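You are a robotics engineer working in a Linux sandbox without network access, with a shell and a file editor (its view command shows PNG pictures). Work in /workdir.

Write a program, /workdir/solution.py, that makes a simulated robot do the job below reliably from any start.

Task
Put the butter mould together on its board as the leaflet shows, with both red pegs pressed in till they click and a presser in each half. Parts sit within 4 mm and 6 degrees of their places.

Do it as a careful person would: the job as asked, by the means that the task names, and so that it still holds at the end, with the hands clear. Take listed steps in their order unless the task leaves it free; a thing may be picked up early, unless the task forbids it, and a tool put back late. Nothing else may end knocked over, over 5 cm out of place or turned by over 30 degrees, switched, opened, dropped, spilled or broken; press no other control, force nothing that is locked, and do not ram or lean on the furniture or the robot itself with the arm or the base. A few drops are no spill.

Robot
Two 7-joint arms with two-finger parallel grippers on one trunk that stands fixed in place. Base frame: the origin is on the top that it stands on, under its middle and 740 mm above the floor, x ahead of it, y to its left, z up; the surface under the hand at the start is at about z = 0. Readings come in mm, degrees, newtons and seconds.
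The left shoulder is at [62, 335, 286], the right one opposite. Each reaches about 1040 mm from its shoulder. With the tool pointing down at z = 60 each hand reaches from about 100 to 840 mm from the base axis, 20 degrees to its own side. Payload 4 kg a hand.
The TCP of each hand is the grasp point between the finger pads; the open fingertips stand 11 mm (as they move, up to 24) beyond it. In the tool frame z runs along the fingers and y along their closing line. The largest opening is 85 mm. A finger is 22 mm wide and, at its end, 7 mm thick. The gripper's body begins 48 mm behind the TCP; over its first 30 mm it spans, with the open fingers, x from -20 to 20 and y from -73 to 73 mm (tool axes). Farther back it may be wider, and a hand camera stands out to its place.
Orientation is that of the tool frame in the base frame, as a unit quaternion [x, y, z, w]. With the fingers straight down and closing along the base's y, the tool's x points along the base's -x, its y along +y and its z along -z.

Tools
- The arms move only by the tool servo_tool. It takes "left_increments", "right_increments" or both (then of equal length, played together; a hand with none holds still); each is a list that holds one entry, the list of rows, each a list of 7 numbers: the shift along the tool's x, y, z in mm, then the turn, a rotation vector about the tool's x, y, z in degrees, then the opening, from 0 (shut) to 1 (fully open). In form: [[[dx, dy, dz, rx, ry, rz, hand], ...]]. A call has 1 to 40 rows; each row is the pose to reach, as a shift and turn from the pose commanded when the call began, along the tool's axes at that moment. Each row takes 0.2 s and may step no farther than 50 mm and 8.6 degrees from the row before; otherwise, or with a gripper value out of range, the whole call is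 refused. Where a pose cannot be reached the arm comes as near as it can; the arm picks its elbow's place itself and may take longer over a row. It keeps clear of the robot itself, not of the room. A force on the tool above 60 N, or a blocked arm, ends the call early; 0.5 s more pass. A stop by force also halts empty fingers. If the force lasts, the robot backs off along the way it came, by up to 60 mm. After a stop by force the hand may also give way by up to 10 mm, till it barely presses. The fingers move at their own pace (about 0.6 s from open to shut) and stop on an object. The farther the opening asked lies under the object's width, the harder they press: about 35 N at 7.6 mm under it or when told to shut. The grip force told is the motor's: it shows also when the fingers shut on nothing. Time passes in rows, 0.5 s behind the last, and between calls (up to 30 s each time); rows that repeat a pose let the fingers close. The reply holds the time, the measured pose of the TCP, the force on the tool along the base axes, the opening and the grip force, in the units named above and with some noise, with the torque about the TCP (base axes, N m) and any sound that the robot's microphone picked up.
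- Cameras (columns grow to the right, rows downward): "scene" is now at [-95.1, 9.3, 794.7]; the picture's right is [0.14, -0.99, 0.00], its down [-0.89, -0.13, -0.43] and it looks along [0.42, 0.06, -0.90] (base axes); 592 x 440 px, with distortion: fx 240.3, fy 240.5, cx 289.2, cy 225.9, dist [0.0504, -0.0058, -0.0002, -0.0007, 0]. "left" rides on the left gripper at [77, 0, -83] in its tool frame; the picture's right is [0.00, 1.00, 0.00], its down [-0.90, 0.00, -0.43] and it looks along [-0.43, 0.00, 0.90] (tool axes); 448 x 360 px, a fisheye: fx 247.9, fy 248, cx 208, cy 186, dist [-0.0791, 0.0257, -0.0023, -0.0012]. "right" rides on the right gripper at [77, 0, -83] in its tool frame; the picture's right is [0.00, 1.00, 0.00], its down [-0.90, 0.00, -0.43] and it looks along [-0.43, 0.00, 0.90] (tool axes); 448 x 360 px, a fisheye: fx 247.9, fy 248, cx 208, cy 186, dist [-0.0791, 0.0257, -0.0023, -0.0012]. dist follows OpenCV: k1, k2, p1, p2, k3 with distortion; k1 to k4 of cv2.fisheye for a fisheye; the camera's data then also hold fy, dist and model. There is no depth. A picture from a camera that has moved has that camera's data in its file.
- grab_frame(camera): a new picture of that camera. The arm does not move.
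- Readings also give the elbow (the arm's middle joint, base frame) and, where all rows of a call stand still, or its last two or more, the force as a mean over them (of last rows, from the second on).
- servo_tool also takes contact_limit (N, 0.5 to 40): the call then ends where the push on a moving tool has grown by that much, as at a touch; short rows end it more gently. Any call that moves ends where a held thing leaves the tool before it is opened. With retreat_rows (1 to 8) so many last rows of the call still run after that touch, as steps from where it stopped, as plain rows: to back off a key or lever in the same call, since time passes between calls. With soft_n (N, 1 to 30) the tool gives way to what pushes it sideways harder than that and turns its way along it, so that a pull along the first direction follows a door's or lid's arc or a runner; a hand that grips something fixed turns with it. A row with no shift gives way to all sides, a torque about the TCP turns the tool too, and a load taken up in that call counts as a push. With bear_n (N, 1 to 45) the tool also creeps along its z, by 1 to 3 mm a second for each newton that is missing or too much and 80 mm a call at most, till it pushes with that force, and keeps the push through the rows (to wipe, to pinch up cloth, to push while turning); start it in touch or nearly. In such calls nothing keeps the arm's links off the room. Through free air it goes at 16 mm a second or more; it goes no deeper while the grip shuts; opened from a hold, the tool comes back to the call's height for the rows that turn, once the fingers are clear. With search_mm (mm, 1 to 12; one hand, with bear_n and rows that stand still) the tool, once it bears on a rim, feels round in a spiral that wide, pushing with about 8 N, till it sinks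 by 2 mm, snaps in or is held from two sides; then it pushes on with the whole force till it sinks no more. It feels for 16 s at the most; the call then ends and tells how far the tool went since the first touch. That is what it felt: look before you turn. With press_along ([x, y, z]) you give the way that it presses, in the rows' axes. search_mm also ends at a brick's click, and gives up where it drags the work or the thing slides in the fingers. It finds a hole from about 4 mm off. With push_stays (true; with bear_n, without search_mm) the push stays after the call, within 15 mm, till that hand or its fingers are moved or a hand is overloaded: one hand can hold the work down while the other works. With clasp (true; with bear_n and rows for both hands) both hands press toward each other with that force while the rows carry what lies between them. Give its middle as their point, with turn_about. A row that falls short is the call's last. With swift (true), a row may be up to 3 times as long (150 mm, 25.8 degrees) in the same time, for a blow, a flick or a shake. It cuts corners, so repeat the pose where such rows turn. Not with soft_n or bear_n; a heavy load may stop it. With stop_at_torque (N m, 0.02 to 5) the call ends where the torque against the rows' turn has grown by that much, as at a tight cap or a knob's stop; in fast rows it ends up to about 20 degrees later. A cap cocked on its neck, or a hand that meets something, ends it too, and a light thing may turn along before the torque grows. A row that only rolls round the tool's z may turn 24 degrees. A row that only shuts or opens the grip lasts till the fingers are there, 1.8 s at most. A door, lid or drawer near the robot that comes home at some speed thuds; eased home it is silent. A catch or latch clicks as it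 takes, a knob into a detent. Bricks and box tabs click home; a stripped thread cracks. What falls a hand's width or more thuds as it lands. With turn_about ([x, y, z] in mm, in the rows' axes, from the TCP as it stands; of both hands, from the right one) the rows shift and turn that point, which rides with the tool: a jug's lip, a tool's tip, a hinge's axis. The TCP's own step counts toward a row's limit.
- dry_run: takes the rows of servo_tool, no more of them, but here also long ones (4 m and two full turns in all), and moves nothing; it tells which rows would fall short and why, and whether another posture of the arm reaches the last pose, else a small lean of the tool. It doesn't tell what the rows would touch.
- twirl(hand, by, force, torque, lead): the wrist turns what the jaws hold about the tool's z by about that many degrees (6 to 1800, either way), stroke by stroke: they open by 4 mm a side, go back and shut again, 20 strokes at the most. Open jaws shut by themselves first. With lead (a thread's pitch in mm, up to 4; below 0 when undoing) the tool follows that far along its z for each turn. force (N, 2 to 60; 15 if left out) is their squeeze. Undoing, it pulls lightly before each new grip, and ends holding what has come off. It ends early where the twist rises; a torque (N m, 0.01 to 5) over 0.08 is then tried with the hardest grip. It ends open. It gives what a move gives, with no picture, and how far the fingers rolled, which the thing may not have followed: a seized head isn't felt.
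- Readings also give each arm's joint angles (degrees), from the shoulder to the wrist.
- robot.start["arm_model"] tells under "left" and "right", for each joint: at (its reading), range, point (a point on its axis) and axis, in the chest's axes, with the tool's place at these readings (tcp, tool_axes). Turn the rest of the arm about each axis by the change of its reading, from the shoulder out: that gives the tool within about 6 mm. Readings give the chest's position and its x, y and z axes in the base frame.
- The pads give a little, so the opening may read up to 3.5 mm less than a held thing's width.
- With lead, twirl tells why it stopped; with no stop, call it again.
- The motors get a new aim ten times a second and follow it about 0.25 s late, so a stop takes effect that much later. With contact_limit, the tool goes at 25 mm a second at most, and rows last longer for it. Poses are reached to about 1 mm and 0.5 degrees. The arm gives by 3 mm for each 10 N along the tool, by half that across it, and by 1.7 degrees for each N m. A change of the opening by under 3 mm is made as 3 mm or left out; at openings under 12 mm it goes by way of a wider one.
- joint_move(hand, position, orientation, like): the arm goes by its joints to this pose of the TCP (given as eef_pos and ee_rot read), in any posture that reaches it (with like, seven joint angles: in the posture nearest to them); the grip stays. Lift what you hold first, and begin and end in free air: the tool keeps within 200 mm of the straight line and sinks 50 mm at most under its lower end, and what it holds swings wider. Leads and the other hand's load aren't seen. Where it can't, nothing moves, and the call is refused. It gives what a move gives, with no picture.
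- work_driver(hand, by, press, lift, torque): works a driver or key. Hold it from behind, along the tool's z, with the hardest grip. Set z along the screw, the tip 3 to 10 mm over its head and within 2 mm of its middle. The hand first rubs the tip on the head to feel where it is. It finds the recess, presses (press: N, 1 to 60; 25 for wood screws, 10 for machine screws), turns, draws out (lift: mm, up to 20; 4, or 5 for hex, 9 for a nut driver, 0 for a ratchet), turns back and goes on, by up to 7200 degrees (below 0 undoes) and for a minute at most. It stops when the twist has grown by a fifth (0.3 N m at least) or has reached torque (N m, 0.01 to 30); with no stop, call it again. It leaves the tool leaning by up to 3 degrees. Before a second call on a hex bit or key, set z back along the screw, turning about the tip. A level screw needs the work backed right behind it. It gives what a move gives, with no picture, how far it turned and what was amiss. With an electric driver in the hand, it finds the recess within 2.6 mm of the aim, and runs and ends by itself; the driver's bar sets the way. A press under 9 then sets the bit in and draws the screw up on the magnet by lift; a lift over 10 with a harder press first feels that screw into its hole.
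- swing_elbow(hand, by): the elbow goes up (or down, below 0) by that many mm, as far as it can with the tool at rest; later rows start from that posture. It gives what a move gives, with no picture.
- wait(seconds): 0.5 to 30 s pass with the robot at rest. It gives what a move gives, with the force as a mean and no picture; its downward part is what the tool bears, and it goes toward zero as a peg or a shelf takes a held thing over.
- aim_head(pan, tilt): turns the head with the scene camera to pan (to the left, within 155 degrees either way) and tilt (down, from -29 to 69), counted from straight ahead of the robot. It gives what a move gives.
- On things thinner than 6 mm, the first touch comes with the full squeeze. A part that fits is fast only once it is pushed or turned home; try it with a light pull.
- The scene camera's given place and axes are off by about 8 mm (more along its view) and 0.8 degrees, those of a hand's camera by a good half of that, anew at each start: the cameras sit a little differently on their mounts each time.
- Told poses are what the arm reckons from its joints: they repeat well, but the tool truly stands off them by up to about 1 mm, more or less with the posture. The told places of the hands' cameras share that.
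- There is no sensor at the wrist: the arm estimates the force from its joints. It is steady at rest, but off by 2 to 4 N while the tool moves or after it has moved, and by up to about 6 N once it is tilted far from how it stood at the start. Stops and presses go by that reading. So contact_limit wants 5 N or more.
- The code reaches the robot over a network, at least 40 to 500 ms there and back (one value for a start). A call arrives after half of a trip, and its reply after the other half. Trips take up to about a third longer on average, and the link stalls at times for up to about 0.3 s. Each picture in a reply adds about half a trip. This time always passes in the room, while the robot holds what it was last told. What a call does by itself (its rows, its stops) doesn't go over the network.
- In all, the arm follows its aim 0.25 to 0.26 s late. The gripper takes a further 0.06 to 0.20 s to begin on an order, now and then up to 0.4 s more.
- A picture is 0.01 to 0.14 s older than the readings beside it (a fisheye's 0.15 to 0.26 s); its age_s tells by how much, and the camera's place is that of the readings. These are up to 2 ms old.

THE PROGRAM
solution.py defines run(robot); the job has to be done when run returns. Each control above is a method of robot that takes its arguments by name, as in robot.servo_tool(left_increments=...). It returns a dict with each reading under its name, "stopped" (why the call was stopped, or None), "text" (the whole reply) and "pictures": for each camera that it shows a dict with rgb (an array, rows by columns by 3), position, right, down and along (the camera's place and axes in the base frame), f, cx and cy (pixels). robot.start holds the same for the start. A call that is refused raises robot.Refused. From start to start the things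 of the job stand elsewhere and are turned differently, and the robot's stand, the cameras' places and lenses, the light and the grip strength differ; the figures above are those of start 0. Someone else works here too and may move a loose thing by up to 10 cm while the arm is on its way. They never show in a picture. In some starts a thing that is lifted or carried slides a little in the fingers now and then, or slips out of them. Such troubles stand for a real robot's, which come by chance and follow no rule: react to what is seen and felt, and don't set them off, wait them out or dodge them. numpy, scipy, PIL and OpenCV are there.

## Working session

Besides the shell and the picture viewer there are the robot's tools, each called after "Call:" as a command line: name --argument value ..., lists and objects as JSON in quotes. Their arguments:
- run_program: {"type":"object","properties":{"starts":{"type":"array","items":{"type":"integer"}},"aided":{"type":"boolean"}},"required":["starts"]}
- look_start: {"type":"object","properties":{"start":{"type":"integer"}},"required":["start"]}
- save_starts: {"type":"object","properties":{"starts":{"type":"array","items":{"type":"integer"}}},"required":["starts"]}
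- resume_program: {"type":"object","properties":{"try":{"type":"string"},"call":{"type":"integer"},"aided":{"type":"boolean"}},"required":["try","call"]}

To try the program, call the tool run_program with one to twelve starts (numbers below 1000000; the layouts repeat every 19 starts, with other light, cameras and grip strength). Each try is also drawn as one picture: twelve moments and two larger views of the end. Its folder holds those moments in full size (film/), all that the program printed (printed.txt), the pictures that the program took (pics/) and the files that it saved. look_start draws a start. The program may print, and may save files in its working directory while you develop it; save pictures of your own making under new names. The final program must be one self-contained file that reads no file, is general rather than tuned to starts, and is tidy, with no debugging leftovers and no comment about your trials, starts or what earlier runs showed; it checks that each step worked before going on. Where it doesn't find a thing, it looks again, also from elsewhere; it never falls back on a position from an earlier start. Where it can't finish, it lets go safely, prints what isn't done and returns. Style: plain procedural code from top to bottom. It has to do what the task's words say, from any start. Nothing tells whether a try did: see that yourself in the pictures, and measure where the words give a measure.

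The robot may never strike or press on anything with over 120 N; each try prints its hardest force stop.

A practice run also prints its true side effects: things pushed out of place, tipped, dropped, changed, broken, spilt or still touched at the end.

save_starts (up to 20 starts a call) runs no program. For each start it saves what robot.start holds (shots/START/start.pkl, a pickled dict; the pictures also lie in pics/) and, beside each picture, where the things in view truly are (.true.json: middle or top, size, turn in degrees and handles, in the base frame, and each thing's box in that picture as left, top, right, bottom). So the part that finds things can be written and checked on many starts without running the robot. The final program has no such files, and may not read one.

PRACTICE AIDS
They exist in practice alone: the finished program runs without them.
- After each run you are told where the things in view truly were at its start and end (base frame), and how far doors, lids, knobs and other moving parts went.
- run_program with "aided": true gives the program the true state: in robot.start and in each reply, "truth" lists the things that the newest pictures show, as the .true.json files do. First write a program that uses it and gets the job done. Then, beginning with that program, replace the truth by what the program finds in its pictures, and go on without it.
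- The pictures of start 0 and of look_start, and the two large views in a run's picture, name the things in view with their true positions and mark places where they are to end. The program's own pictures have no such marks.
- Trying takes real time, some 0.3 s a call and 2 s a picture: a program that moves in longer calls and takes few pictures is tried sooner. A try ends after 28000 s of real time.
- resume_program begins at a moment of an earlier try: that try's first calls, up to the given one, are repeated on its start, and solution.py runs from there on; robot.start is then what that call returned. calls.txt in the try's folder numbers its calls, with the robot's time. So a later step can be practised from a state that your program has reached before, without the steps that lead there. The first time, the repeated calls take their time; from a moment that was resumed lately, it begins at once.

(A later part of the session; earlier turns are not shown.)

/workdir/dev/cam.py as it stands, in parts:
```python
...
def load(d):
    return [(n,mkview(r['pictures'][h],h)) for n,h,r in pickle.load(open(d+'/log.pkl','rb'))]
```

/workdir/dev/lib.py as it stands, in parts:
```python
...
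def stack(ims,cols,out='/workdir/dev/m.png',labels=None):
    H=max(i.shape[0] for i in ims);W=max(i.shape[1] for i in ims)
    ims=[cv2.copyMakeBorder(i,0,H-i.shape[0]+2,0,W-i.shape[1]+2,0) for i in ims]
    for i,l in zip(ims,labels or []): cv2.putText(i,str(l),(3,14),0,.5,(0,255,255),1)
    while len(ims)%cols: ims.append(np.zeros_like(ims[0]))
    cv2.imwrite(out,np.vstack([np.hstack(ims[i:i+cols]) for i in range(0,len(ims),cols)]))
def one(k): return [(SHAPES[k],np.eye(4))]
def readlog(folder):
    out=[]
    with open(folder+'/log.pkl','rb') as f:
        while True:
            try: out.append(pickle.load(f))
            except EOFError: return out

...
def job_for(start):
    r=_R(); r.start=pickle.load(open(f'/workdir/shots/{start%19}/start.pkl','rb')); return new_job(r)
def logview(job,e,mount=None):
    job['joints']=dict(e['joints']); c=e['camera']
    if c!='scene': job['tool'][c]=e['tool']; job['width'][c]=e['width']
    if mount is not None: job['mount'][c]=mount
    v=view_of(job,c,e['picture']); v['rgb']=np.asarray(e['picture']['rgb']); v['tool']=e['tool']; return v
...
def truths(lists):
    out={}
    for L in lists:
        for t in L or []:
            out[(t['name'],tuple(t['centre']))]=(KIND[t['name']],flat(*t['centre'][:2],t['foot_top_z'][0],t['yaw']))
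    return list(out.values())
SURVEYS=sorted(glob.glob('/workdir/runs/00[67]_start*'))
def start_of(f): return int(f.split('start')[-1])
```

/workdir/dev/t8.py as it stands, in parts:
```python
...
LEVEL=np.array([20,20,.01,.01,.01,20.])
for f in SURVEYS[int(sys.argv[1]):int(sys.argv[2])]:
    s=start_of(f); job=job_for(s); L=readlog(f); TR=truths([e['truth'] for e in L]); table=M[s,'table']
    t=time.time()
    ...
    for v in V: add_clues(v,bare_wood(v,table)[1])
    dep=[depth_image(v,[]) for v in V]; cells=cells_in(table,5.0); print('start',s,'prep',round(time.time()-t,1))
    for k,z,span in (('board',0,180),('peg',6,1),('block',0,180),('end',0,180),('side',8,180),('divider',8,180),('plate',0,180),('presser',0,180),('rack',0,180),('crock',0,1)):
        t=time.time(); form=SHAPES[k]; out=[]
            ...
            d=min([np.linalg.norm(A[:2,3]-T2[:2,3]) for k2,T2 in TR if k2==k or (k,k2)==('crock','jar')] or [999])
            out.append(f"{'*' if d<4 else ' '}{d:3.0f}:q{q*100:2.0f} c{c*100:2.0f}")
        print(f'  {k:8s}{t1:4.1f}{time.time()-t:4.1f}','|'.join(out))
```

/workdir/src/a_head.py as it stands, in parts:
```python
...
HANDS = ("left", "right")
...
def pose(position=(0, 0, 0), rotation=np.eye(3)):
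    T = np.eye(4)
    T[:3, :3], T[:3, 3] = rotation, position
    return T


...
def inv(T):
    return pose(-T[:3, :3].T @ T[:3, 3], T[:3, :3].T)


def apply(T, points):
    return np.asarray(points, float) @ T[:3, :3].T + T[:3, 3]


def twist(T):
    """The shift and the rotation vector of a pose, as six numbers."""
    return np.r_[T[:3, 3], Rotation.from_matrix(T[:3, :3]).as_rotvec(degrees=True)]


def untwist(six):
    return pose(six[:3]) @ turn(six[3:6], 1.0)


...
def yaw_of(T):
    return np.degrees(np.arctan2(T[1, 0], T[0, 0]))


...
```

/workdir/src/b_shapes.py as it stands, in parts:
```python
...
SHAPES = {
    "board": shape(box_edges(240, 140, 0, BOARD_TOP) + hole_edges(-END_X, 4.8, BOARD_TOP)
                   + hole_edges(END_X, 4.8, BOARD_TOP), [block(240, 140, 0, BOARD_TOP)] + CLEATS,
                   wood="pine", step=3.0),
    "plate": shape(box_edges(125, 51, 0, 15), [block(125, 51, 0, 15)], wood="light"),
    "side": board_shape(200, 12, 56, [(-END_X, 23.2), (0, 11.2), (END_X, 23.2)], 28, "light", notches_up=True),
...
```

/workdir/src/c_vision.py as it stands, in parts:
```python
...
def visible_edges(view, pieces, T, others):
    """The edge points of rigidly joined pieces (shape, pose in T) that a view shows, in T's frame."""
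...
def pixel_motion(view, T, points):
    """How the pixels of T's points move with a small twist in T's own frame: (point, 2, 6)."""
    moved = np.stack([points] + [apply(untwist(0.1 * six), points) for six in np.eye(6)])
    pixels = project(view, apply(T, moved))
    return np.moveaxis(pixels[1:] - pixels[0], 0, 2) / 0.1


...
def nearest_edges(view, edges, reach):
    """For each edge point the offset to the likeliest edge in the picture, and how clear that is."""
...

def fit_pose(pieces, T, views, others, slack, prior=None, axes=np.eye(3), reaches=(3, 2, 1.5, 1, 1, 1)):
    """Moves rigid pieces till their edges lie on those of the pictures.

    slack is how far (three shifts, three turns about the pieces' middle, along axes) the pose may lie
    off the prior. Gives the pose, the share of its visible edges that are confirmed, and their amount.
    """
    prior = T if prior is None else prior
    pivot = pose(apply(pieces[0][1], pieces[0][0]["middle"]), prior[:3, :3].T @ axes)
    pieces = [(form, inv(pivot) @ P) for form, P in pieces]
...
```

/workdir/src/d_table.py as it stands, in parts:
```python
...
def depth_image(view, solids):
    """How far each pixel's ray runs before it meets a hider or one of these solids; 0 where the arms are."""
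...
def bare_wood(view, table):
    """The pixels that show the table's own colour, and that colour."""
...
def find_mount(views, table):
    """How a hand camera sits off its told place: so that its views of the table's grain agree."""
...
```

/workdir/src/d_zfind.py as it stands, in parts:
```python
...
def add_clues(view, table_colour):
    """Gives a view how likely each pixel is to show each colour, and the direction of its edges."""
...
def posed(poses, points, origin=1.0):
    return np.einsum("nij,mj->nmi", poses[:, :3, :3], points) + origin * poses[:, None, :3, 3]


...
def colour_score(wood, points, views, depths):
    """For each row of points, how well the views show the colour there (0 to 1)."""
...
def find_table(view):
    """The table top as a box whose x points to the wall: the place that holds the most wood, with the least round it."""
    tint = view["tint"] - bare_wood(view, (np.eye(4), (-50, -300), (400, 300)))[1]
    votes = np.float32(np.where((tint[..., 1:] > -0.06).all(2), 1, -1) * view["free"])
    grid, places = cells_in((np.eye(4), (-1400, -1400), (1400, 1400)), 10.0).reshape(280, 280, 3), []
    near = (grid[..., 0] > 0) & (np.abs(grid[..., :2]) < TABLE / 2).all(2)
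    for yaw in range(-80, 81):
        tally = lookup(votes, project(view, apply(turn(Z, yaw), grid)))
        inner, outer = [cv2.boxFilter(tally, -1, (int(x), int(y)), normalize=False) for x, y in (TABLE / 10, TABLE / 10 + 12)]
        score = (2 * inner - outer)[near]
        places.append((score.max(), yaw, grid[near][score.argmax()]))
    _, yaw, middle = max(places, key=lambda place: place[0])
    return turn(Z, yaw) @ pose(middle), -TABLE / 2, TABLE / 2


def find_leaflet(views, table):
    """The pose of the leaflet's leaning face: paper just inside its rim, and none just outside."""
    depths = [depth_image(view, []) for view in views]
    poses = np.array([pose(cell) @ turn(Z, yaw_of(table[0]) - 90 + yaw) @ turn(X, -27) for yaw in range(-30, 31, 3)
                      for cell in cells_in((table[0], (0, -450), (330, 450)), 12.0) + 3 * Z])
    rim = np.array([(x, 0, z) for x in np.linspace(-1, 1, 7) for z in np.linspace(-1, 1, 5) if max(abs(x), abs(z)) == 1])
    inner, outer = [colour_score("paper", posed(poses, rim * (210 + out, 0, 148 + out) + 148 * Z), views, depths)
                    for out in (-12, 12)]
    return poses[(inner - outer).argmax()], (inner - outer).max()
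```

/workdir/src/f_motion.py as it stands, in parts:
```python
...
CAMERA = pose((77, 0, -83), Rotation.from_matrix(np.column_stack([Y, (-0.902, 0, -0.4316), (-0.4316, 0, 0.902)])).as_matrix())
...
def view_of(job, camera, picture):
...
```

```bash
cd /workdir && cat > dev/t10.py <<'E'
exec(open('/workdir/dev/lib.py').read())
ims=[]
for s in (1,2,9,10,11,15,17,13):
    job=job_for(s); st=job['robot'].start
    view=view_of(job,'scene',st['pictures']['scene'])
    col=bare_wood(view, (np.eye(4), (-50, -300), (400, 300)))[1]; print(s,col)
    tint = view["tint"] - col
    im=np.clip(128+np.dstack([tint[...,2],tint[...,1]*0+tint[...,1:].min(2),tint[...,1]])*900,0,255).astype(np.uint8)
    im=np.where((tint[..., 1:] > -0.06).all(2)[...,None],st['pictures']['scene']['rgb'][:,:,::-1],(255,0,0)).astype(np.uint8); im[~view['free']]=0
    ims.append(cv2.resize(im,None,fx=.7,fy=.7,interpolation=cv2.INTER_AREA))
stack(ims,4)
E
python3 dev/t10.py
```

```text
1 [4.76 0.15 0.17]
2 [4.9  0.18 0.21]
9 [5.21 0.11 0.16]
10 [4.8  0.17 0.22]
11 [4.86 0.25 0.24]
15 [4.74 0.16 0.19]
17 [4.76 0.16 0.19]
13 [5.04 0.07 0.12]
```

View /workdir/dev/m.png

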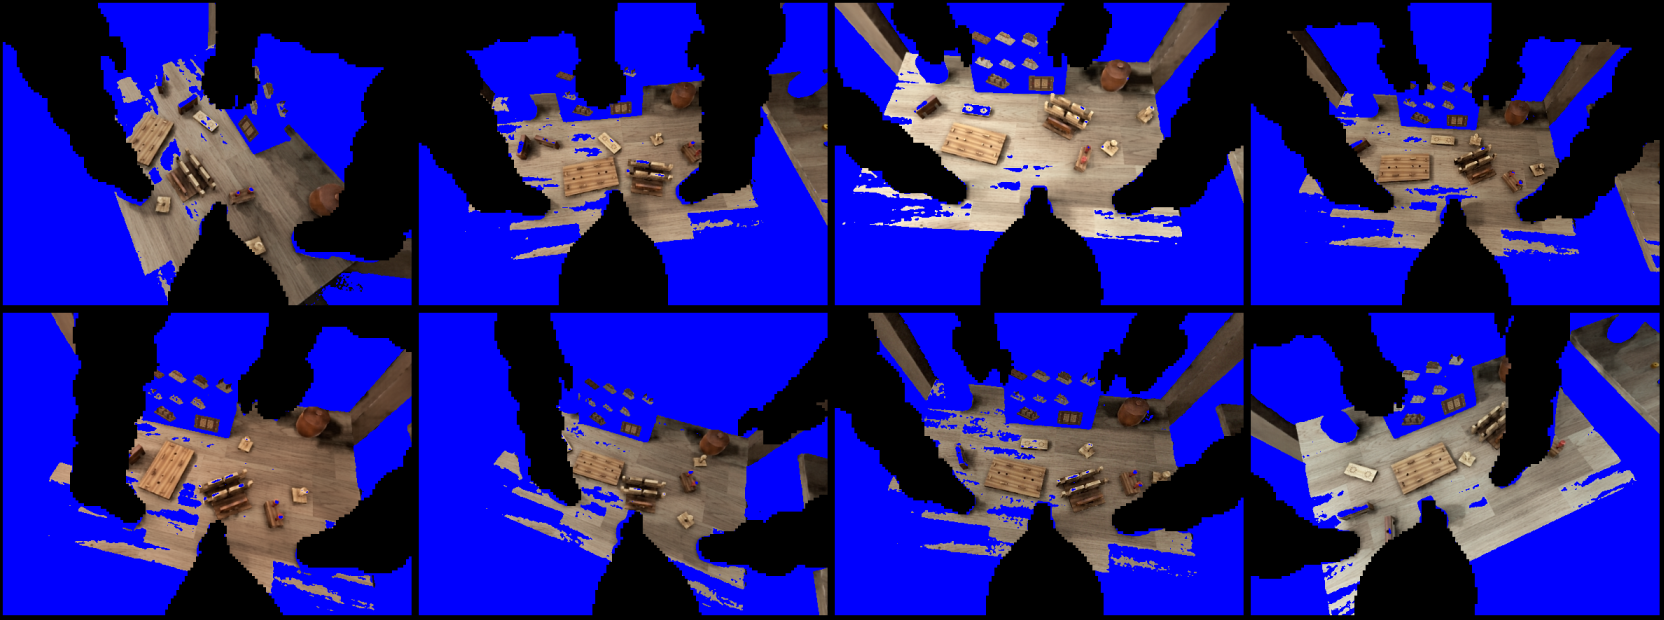

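```bash
cd /workdir && python3 - <<'E'
s=open('src/d_zfind.py').read()
s=s.replace('''    votes = np.float32(np.where((tint[..., 1:] > -0.06).all(2), 1, -1) * view["free"])''','''    warmth = np.minimum(tint[..., 1] + 0.05, tint[..., 2]) + 0.08 * np.maximum(tint[..., 0], 0)
    votes = np.float32(np.clip((warmth + 0.07) / 0.03, -1, 1) * view["free"])''')
open('src/d_zfind.py','w').write(s)
E
python3 dev/t9.py | cut -c1-200
```

```text
0 0.8 2.9 0 [340.   0.] [ 4.38  1.7   0.87  0.    0.45 -0.89] 0.63 [array([ 280., -420.])]
1 0.8 2.8 -37 [254.28 121.42] [ 6.88  2.24  1.14 -0.    0.91 -1.78] 0.76 []
2 0.9 2.9 0 [280. -10.] [-1.82 -8.   -4.08  0.   -0.91  1.78] 0.57 [array([ 290., -410.])]
3 0.8 3.1 1 [281.  -55.1] [ 8.25 -1.83 -0.93  0.   -0.91  1.78] 0.68 [array([ 282., -420.])]
4 0.9 3.2 0 [270. -40.] [14.38 -1.39 -0.71  0.    0.45 -0.89] 0.48 [array([ 300., -430.])]
5 0.9 3.2 1 [ 353.44 -193.86] [-170.79   -1.68   -0.85    0.      0.45   -0.89] 0.48 [array([ 259., -431.])]
6 0.9 3.2 1 [280.13  -5.11] [ 0.55 -0.57 -0.29 -0.    0.91 -1.78] 0.79 [array([ 283., -420.])]
7 0.9 3.1 0 [ 300. -140.] [-4.61 -1.98 -1.01  0.    0.45 -0.89] 0.68 [array([ 270., -430.])]
8 0.7 2.5 0 [ 360. -110.] [ 8.67 -0.77 -0.39  0.   -0.45  0.89] 0.74 [array([ 260., -410.])]
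9 0.7 2.6 0 [340.  90.] [-3.74 -4.41 -2.25  0.    0.45 -0.89] 0.84 [array([280., 430.])]
10 0.7 2.6 0 [300. 100.] [ 1.   -3.56 -1.82  0.    0.    0.  ] 0.84 [array([ 270., -420.])]
11 0.7 2.3 2 [297.03  90.42] [ 2.04  0.94  0.48 -0.    0.45 -0.89] 0.66 [array([338., 418.])]
12 0.5 2.1 1 [ 331.87 -104.22] [-10.25  -3.38  -1.72   0.     1.36  -2.67] 0.64 [array([ 281., -421.])]
13 0.6 2.1 -1 [ 236.3  -214.16] [ 6.99 -5.98 -3.05 -0.    0.45 -0.89] 0.73 [array([ 291., -401.])]
14 0.6 2.1 1 [ 251.88 -105.62] [ 8.48 -1.82 -0.93 -0.   -0.45  0.89] 0.56 [array([ 261., -419.])]
15 0.6 2.2 1 [287.16 165.04] [ -6.29 -12.97  -6.61   0.     0.     0.  ] 0.59 [array([290., 400.])]
16 0.7 2.8 0 [330.  10.] [ 0.6  -3.6  -1.83  0.    0.    0.  ] 0.54 [array([ 290., -430.])]
17 0.8 2.9 0 [280.  40.] [-2.75 -4.43 -2.26  0.    0.45 -0.89] 0.84 [array([290., 430.])]
18 0.8 2.9 0 [230. -20.] [ 9.56 -4.95 -2.52  0.    0.    0.  ] 0.78 [array([ 290., -400.])]
```

```bash
cd /workdir && cat > dev/t10.py <<'E'
exec(open('/workdir/dev/lib.py').read())
ims=[]
for s in (5,4):
    job=job_for(s); st=job['robot'].start
    V=[view_of(job,c,p) for c,p in st['pictures'].items()]; sc=[v for v in V if v['camera']=='scene'][0]
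    table=find_table(sc)
    for v in V:
        col=bare_wood(v,table)[1]; add_clues(v,col); print(s,v['camera'],col)
        im=st['pictures'][v['camera']]['rgb'][:,:,::-1].astype(float); im[...,1]=im[...,1]*.5+127*v['likely']['paper']; im[depth_image(v,[])<5e3]*=.3
        ims.append(cv2.resize(im.astype(np.uint8),None,fx=.7,fy=.7,interpolation=cv2.INTER_AREA))
stack(ims,3)
E
python3 dev/t10.py
```

```text
5 scene [5.02 0.09 0.14]
5 right [4.79 0.19 0.22]
5 left [4.96 0.1  0.16]
4 scene [4.92 0.16 0.17]
4 right [4.67 0.17 0.19]
4 left [4.93 0.15 0.17]
```

View /workdir/dev/m.png

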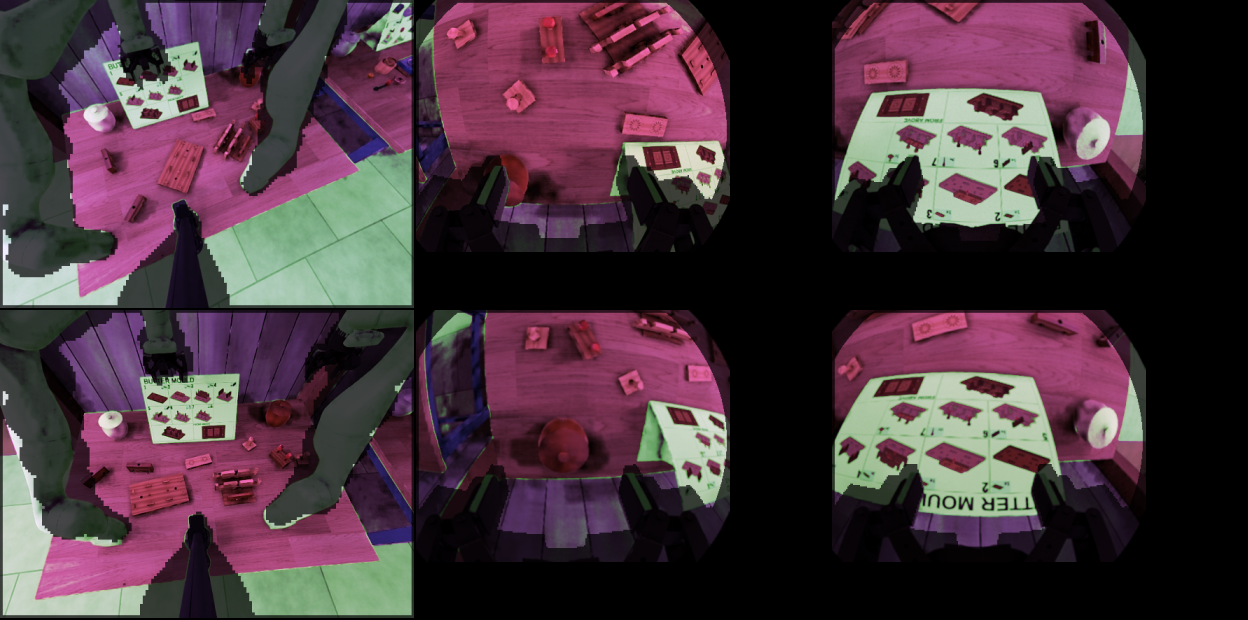

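```bash
cd /workdir && python3 - <<'E'
s=open('src/d_zfind.py').read()
a=s.index("    rim = np.array([(x, 0, z)")
s=s[:a]+'''    angles = np.radians(np.arange(0, 360, 6))
    rim = np.column_stack([np.cos(angles), 0 * angles, np.sin(angles)])
    rim /= np.abs(rim).max(1, keepdims=True)
    margins = np.resize((10, 18, 45), 60)[:, None] * rim
    for count, kept in ((4, 3000), (1, 1)):
        inner, outer = [colour_score("paper", posed(poses, (rim * (210, 0, 148) + 148 * Z + way * margins)[::count]),
                                     views, depths) for way in (-1, 1)]
        poses = poses[np.argsort(outer - inner)[:kept]]
    return poses[0], (inner - outer).max()
'''
open('src/d_zfind.py','w').write(s)
E
python3 dev/t9.py | cut -c1-100
```

```text
0 0.6 2.2 0 [340.   0.] [ 4.17 -8.99 -4.58  0.    0.45 -0.89] 0.6 [array([ 280., -420.])]
1 0.5 2.0 -37 [254.28 121.42] [ 6.88  2.24  1.14 -0.   -0.45  0.89] 0.7 []
2 0.5 2.0 0 [280. -10.] [-1.82 -8.   -4.08  0.   -0.91  1.78] 0.54 [array([ 290., -410.])]
3 0.6 2.2 1 [281.  -55.1] [-3.74 -2.2  -1.12  0.    0.45 -0.89] 0.65 [array([ 282., -420.])]
4 0.7 2.5 0 [270. -40.] [ 2.39 -1.76 -0.9  -0.   -0.91  1.78] 0.54 [array([ 300., -430.])]
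5 0.8 2.7 1 [ 353.44 -193.86] [-2.47 -7.14 -3.64  0.    0.45 -0.89] 0.57 [array([ 259., -431.])]
6 0.7 2.7 1 [280.13  -5.11] [ 0.55 -0.57 -0.29 -0.    0.91 -1.78] 0.72 [array([ 283., -420.])]
7 0.8 2.6 0 [ 300. -140.] [ 7.38 -1.6  -0.82 -0.   -0.91  1.78] 0.59 [array([ 270., -430.])]
8 0.6 2.4 0 [ 360. -110.] [ 8.67 -0.77 -0.39  0.   -0.45  0.89] 0.69 [array([ 260., -410.])]
9 0.7 2.4 0 [340.  90.] [-3.74 -4.41 -2.25  0.    0.45 -0.89] 0.73 [array([280., 430.])]
10 0.7 2.7 0 [300. 100.] [ 1.   -3.56 -1.82  0.    0.    0.  ] 0.73 [array([ 270., -420.])]
11 0.9 3.0 2 [297.03  90.42] [ 2.04  0.94  0.48 -0.    0.45 -0.89] 0.61 [array([338., 418.])]
12 0.9 3.1 1 [ 331.87 -104.22] [-10.25  -3.38  -1.72   0.     0.     0.  ] 0.64 [array([ 281., -421.
13 1.0 3.2 -1 [ 236.3  -214.16] [ 6.99 -5.98 -3.05 -0.   -0.91  1.78] 0.58 [array([ 291., -401.])]
14 0.9 3.1 1 [ 251.88 -105.62] [ 8.48 -1.82 -0.93 -0.   -0.45  0.89] 0.54 [array([ 261., -419.])]
15 1.0 3.2 1 [287.16 165.04] [-6.29 -2.27 -1.16 -0.   -1.36  2.67] 0.53 [array([290., 400.])]
16 1.0 3.1 0 [330.  10.] [ 0.6  -3.6  -1.83  0.    0.    0.  ] 0.5 [array([ 290., -430.])]
17 0.9 2.9 0 [280.  40.] [-2.75 -4.43 -2.26  0.    0.45 -0.89] 0.71 [array([290., 430.])]
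18 0.8 2.9 0 [230. -20.] [ 9.56 -4.95 -2.52  0.   -1.36  2.67] 0.64 [array([ 290., -400.])]
```

```bash
cd /workdir && python3 - <<'E'
s=open('src/c_vision.py').read()
a=s.index("def fit_pose")
s=s[:a]+'''def fit_pose(pieces, T, views, others, slack, prior=None, axes=np.eye(3), reaches=(3, 2, 1.5, 1, 1)):
    """Moves rigid pieces till their edges lie on those of the pictures.

    slack is how far (three shifts, three turns about the pieces' middle, along axes) the pose may lie
    off the prior. Gives the pose and its quality: the mean of the share of all visible edges that are
    confirmed and of that share in the way of moving that is confirmed least.
    """
    prior = T if prior is None else prior
    pivot = pose(apply(pieces[0][1], pieces[0][0]["middle"]), prior[:3, :3].T @ axes)
    pieces = [(form, inv(pivot) @ P) for form, P in pieces]
    T, prior, stiffness = T @ pivot, prior @ pivot, 1 / np.maximum(slack, 1e-3) ** 2
    for reach in reaches:
        table = [np.zeros((0, 10))]
        for view in views:
            edges = visible_edges(view, pieces, T, others)
            if len(edges["points"]) > 4:
                motion = np.einsum("ni,nij->nj", edges["normal"], pixel_motion(view, T, edges["points"]))
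                table.append(np.column_stack([motion, *nearest_edges(view, edges, reach), edges["weight"], edges["crowded"]]))
        table = np.vstack(table)
        motion, (offset, clear, weight, crowded) = table[:, :6], table[:, 6:].T
        weight = weight * (1 - 0.85 * crowded)
        firmness = lambda weights: (motion.T * weights) @ motion + np.diag(stiffness)
        step, drift = np.zeros(6), twist(inv(prior) @ T)
        for _ in range(4):
            trust = weight * clear / (1 + ((offset - motion @ step) / (0.6 * reach)) ** 2) ** 2
            step = np.linalg.solve(firmness(trust), motion.T @ (trust * offset) - stiffness * drift)
        T = T @ untwist(step)
    confirmed = weight * clear * (np.abs(offset - motion @ step) < 1.2 + crowded)
    least = np.linalg.eigvals(np.linalg.solve(firmness(weight), firmness(confirmed))).real.min()
    return T @ inv(pivot), (confirmed.sum() + least * weight.sum()) / (2 * weight.sum() + 1.5)
'''
open('src/c_vision.py','w').write(s)
s=open('dev/t8.py').read()
s=s.replace("A,q,am=","A,q=").replace("for k,z,span in (","for k,z,span in (").replace(",('rack',0,180),('crock',0,1)","")
s=s.replace("""            out.append(f"{'*' if d<4 else ' '}{d:3.0f}:q{q*100:2.0f} c{c*100:2.0f}")""","""            yw=min([abs((yaw_of(A)-yaw_of(T2)+90)%180-90) for k2,T2 in TR if k2==k and np.linalg.norm(A[:2,3]-T2[:2,3])<4] or [99])
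            R.setdefault(k,[]).append((d<4 and (yw<3 or k=='peg'),d>60,q,c,s))""")
s=s.replace("        print(f'  {k:8s}{t1:4.1f}{time.time()-t:4.1f}','|'.join(out))\n","").replace("; print('start',s,'prep',round(time.time()-t,1))","").replace("for f in SURVEYS","R={}\nfor f in SURVEYS")
s+='''
for k,r in R.items():
    r=np.array(r); t=r[r[:,0]>0]; f=r[r[:,1]>0]; n=r[(r[:,0]==0)&(r[:,1]==0)]
    print(k,len(t),'true q',np.sort(t[:,2])[:6],'c',np.sort(t[:,3])[:3],'\\n    far q',np.sort(f[:,2])[::-1][:5],'near q',np.sort(n[:,2])[::-1][:5])
'''
open('dev/t8.py','w').write(s)
E
python3 dev/t8.py 0 11
```

```text
board 11 true q [0.79 0.82 0.83 0.86 0.87 0.87] c [0.78 0.83 0.83] 
    far q [] near q [0.46 0.44 0.43 0.42 0.4 ]
peg 22 true q [0.57 0.58 0.61 0.62 0.62 0.63] c [0.56 0.56 0.6 ] 
    far q [] near q [0.58 0.54 0.53 0.52 0.51]
block 10 true q [0.71 0.73 0.77 0.77 0.78 0.78] c [0.53 0.55 0.57] 
    far q [0.59 0.58 0.56 0.55 0.55] near q [0.6  0.58 0.53 0.52 0.44]
end 23 true q [0.83 0.83 0.84 0.84 0.86 0.86] c [0.71 0.71 0.71] 
    far q [0.48 0.45 0.45 0.41 0.32] near q [0.56 0.55 0.53 0.53 0.52]
side 22 true q [0.78 0.8  0.8  0.83 0.84 0.84] c [0.68 0.72 0.76] 
    far q [0.61 0.49 0.44 0.39 0.38] near q [0.62 0.58 0.58 0.57 0.57]
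divider 10 true q [0.77 0.81 0.81 0.82 0.83 0.83] c [0.66 0.68 0.74] 
    far q [0.64 0.63 0.59 0.58 0.57] near q [0.66 0.66 0.64 0.61 0.56]
plate 11 true q [0.72 0.79 0.85 0.88 0.89 0.9 ] c [0.63 0.7  0.73] 
    far q [0.6  0.56 0.55 0.51 0.49] near q [0.61 0.6  0.6  0.58 0.58]
presser 22 true q [0.8  0.81 0.82 0.82 0.84 0.84] c [0.8  0.81 0.82] 
    far q [0.67 0.66 0.58 0.56 0.53] near q [0.72 0.71 0.69 0.66 0.66]
```

```bash
cd /workdir && python3 - <<'E'
exec(open('/workdir/dev/lib.py').read())
for f in SURVEYS[:4]:
    L=readlog(f)
    for h in HANDS:
        out=[]
        for e in L:
            if e['camera']!=h: continue
            p=e['picture']; told=pose(p['position'],Rotation.from_matrix(np.column_stack([p['right'],p['down'],p['along']])).as_matrix())
            out.append(twist(inv(e['tool'])@told@inv(CAMERA)))
        print(f[-8:],h,*out)
print({k:v for k,v in p.items() if k!='rgb'})
st=pickle.load(open('shots/0/start.pkl','rb')); print([k for k in st]); print(st['arm_model']['left']['range'])
E
```

```text
6_start0 left [-0.71  0.3   0.14  0.04  0.18 -0.02] [ 0.78 -0.15  0.14 -0.08  0.09 -0.09] [-0.26  0.94  0.19  0.08  0.07 -0.02] [ 0.07 -0.71  0.63 -0.13  0.15 -0.02]
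6_start0 right [ 1.22 -0.2   0.39 -0.09  0.17  0.03] [-1.06  0.49  0.1   0.11  0.03 -0.04] [-0.84  0.91  0.07  0.01 -0.04 -0.08] [ 1.16 -0.65  0.5  -0.01  0.23 -0.12]
6_start1 left [ 1.    0.19  0.24 -0.01  0.13  0.05] [-1.13 -0.42  0.34 -0.01  0.12  0.05] [ 0.68 -0.91  0.55 -0.01  0.04  0.04] [-0.84  0.59  0.04 -0.04  0.1   0.05]
6_start1 right [-0.64 -0.67  0.06  0.07  0.02 -0.06] [ 0.89  0.67  0.4  -0.09  0.08  0.02] [-0.65  0.74  0.17  0.04  0.09  0.11] [ 0.44 -1.03  0.33  0.02  0.21  0.05]
6_start5 left [ 1.06  0.94  0.13 -0.05  0.1  -0.07] [-1.   -1.04  0.48  0.13  0.01  0.01] [ 1.13 -0.26  0.24  0.04  0.18 -0.02] [-1.23  0.51  0.14 -0.01  0.12 -0.06]
6_start5 right [-0.69 -0.77  0.48 -0.14  0.04 -0.04] [ 0.39  0.85  0.34 -0.    0.1   0.04] [ 1.21  0.79  0.4   0.07  0.06 -0.06] [-1.17 -0.68  0.42 -0.12  0.11  0.01]
_start21 left [ 0.04  0.93  0.32 -0.    0.1   0.  ] [ 0.28 -0.98  0.33 -0.06  0.05 -0.04] [ 0.57  0.37  0.41  0.06  0.14 -0.03] [-0.88 -0.1   0.67 -0.11  0.12 -0.03]
_start21 right [ 0.76 -1.07  0.25 -0.04  0.11  0.08] [-0.86  1.1   0.12  0.07 -0.02  0.11] [-0.31  1.46  0.23 -0.05  0.05  0.01] [ 0.45 -1.09  0.49  0.05  0.18 -0.03]
{'position': array([ 386.8, -541.8,  362.6]), 'right': array([-0.94, -0.34,  0.  ]), 'down': array([-0.31,  0.85,  0.43]), 'along': array([-0.15,  0.4 , -0.9 ]), 'f': 247.9, 'cx': 208.0, 'cy': 186.0, 'fy': 248.0, 'dist': array([-0.08,  0.03, -0.  , -0.  ]), 'model': 'fisheye', 'age_s': 0.241}
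['stopped', 'text', 'time_s', 'left_eef_pos', 'left_ee_rot', 'left_ft_force', 'left_moment', 'left_width', 'left_grasp_force', 'left_joint angles', 'left_elbow', 'right_eef_pos', 'right_ee_rot', 'right_ft_force', 'right_moment', 'right_width', 'right_grasp_force', 'right_joint angles', 'right_elbow', 'chest position', 'chest axes', 'head pan, tilt', 'pictures', 'arm_model']
[[-175.0, 175.0], [-126.0, 126.0], [-175.0, 175.0], [2.0, 145.0], [-175.0, 175.0], [-117.0, 117.0], [-175.0, 175.0]]
```

```bash
cd /workdir && cat > dev/t11.py <<'E'
exec(open('/workdir/dev/lib.py').read())
M=pickle.load(open('dev/mounts.pkl','rb'))
for f in SURVEYS[:6]:
    s=start_of(f); job=job_for(s); L=readlog(f); TR=truths([e['truth'] for e in L]); table=M[s,'table']
    for h in HANDS:
      print(s,h,end=': ')
      for mode in (0,1,2):
        V=[logview(job,e,M[s,h]) for e in L if e['camera']==h]
        d=np.mean([v['told'][:3,3]-(v['tool']@CAMERA)[:3,3] for v in V],0)
        for v in V:
            if mode==1: v['told']=v['tool']@CAMERA
            if mode==2: v['told']=pose(v['tool'][:3,3]+v['told'][:3,:3]@CAMERA[:3,:3].T@CAMERA[:3,3],v['told'][:3,:3])
            v['T']=v['told']@untwist(M[s,h])
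        m,n=find_mount(V,table)
        errs=[]
        for k,T in TR:
            if k not in ('end','plate','board','presser'): continue
            oth=[(SHAPES[k2],T2) for k2,T2 in TR if T2 is not T and k2 in SHAPES]
            for v in V:
                A,q=fit_pose(one(k),T,[v],oth,np.array([20,20,.01,.01,.01,20.]))
                if q>.7: errs.append(A[:2,3]-T[:2,3])
        errs=np.array(errs).reshape(-1,2)
        print(n,errs.mean(0).round(1),errs.std(0).round(1),end=' | ')
      print('d',d.round(1))
E
python3 dev/t11.py
```

```text
0 left: 735 [0.3 0.3] [0.3 0.6] | 736 [-0.  0.] [0.4 0.6] | 740 [ 0.  -0.5] [0.3 0.6] | d [ 0.2  0.9 -0.1]
0 right: 698 [ 1.1 -0.1] [1.5 1.7] | 704 [0.6 1.3] [0.8 2. ] | 701 [0.4 0.6] [1.1 1.7] | d [ 1.  -0.6 -0.1]
1 left: 608 [-0.1  0.6] [1.2 0.6] | 609 [-0.8 -0.1] [1.3 0.6] | 608 [-0.9 -0. ] [1.3 0.6] | d [ 0.9  0.6 -0.2]
1 right: 1029 [ 0.1 -0. ] [0.8 0.9] | 1045 [0.6 1.4] [0.9 1.1] | 1040 [0.1 1.2] [0.9 1.1] | d [ 0.  -1.  -0.1]
5 left: 857 [-1.9 -1.3] [0.9 1.4] | 852 [ 0.1 -1.2] [1.  1.4] | 859 [-0.5 -1. ] [0.9 1.3] | d [-1.2 -0.2 -0.1]
5 right: 738 [-0.2  1. ] [0.4 0.8] | 743 [-0.1  0.2] [0.6 0.9] | 739 [-0.6  0. ] [0.5 1. ] | d [ 0.6  1.2 -0.3]
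21 left: 959 [-0.9  1. ] [0.4 0.8] | 966 [-0.3  0.7] [0.5 0.7] | 960 [0.4 0.1] [2.2 1.2] | d [-0.7  0.7 -0.3]
21 right: 609 [1.  0.3] [0.5 1.4] | 619 [-0.2  1.3] [0.7 1.7] | 626 [-0.2  0.6] [0.8 1.5] | d [ 1.3  0.1 -0.2]
22 left: 514 [1.5 2.6] [2.1 0.9] | 476 [0.4 0.4] [0.6 1. ] | 521 [1.3 1.1] [2.1 0.9] | d [ 0.2  1.2 -0.4]
22 right: 549 [0.4 1.7] [1.  2.1] | 531 [-0.5  1.5] [0.8 1.8] | 535 [-0.9  2.5] [1.3 2.6] | d [ 1.  -0.7 -0.3]
23 left: 746 [-0.7 -0.8] [0.6 0.9] | 744 [-0.2 -0.5] [0.7 0.7] | 737 [-0.6  0.3] [0.6 0.7] | d [-0.1 -1.  -0.3]
23 right: 645 [-1.4  1.8] [0.9 1.1] | 662 [-0.3  0.2] [1.5 1.3] | 648 [-0.6  0.8] [1.  0.9] | d [-0.6  0.7 -0.1]
```

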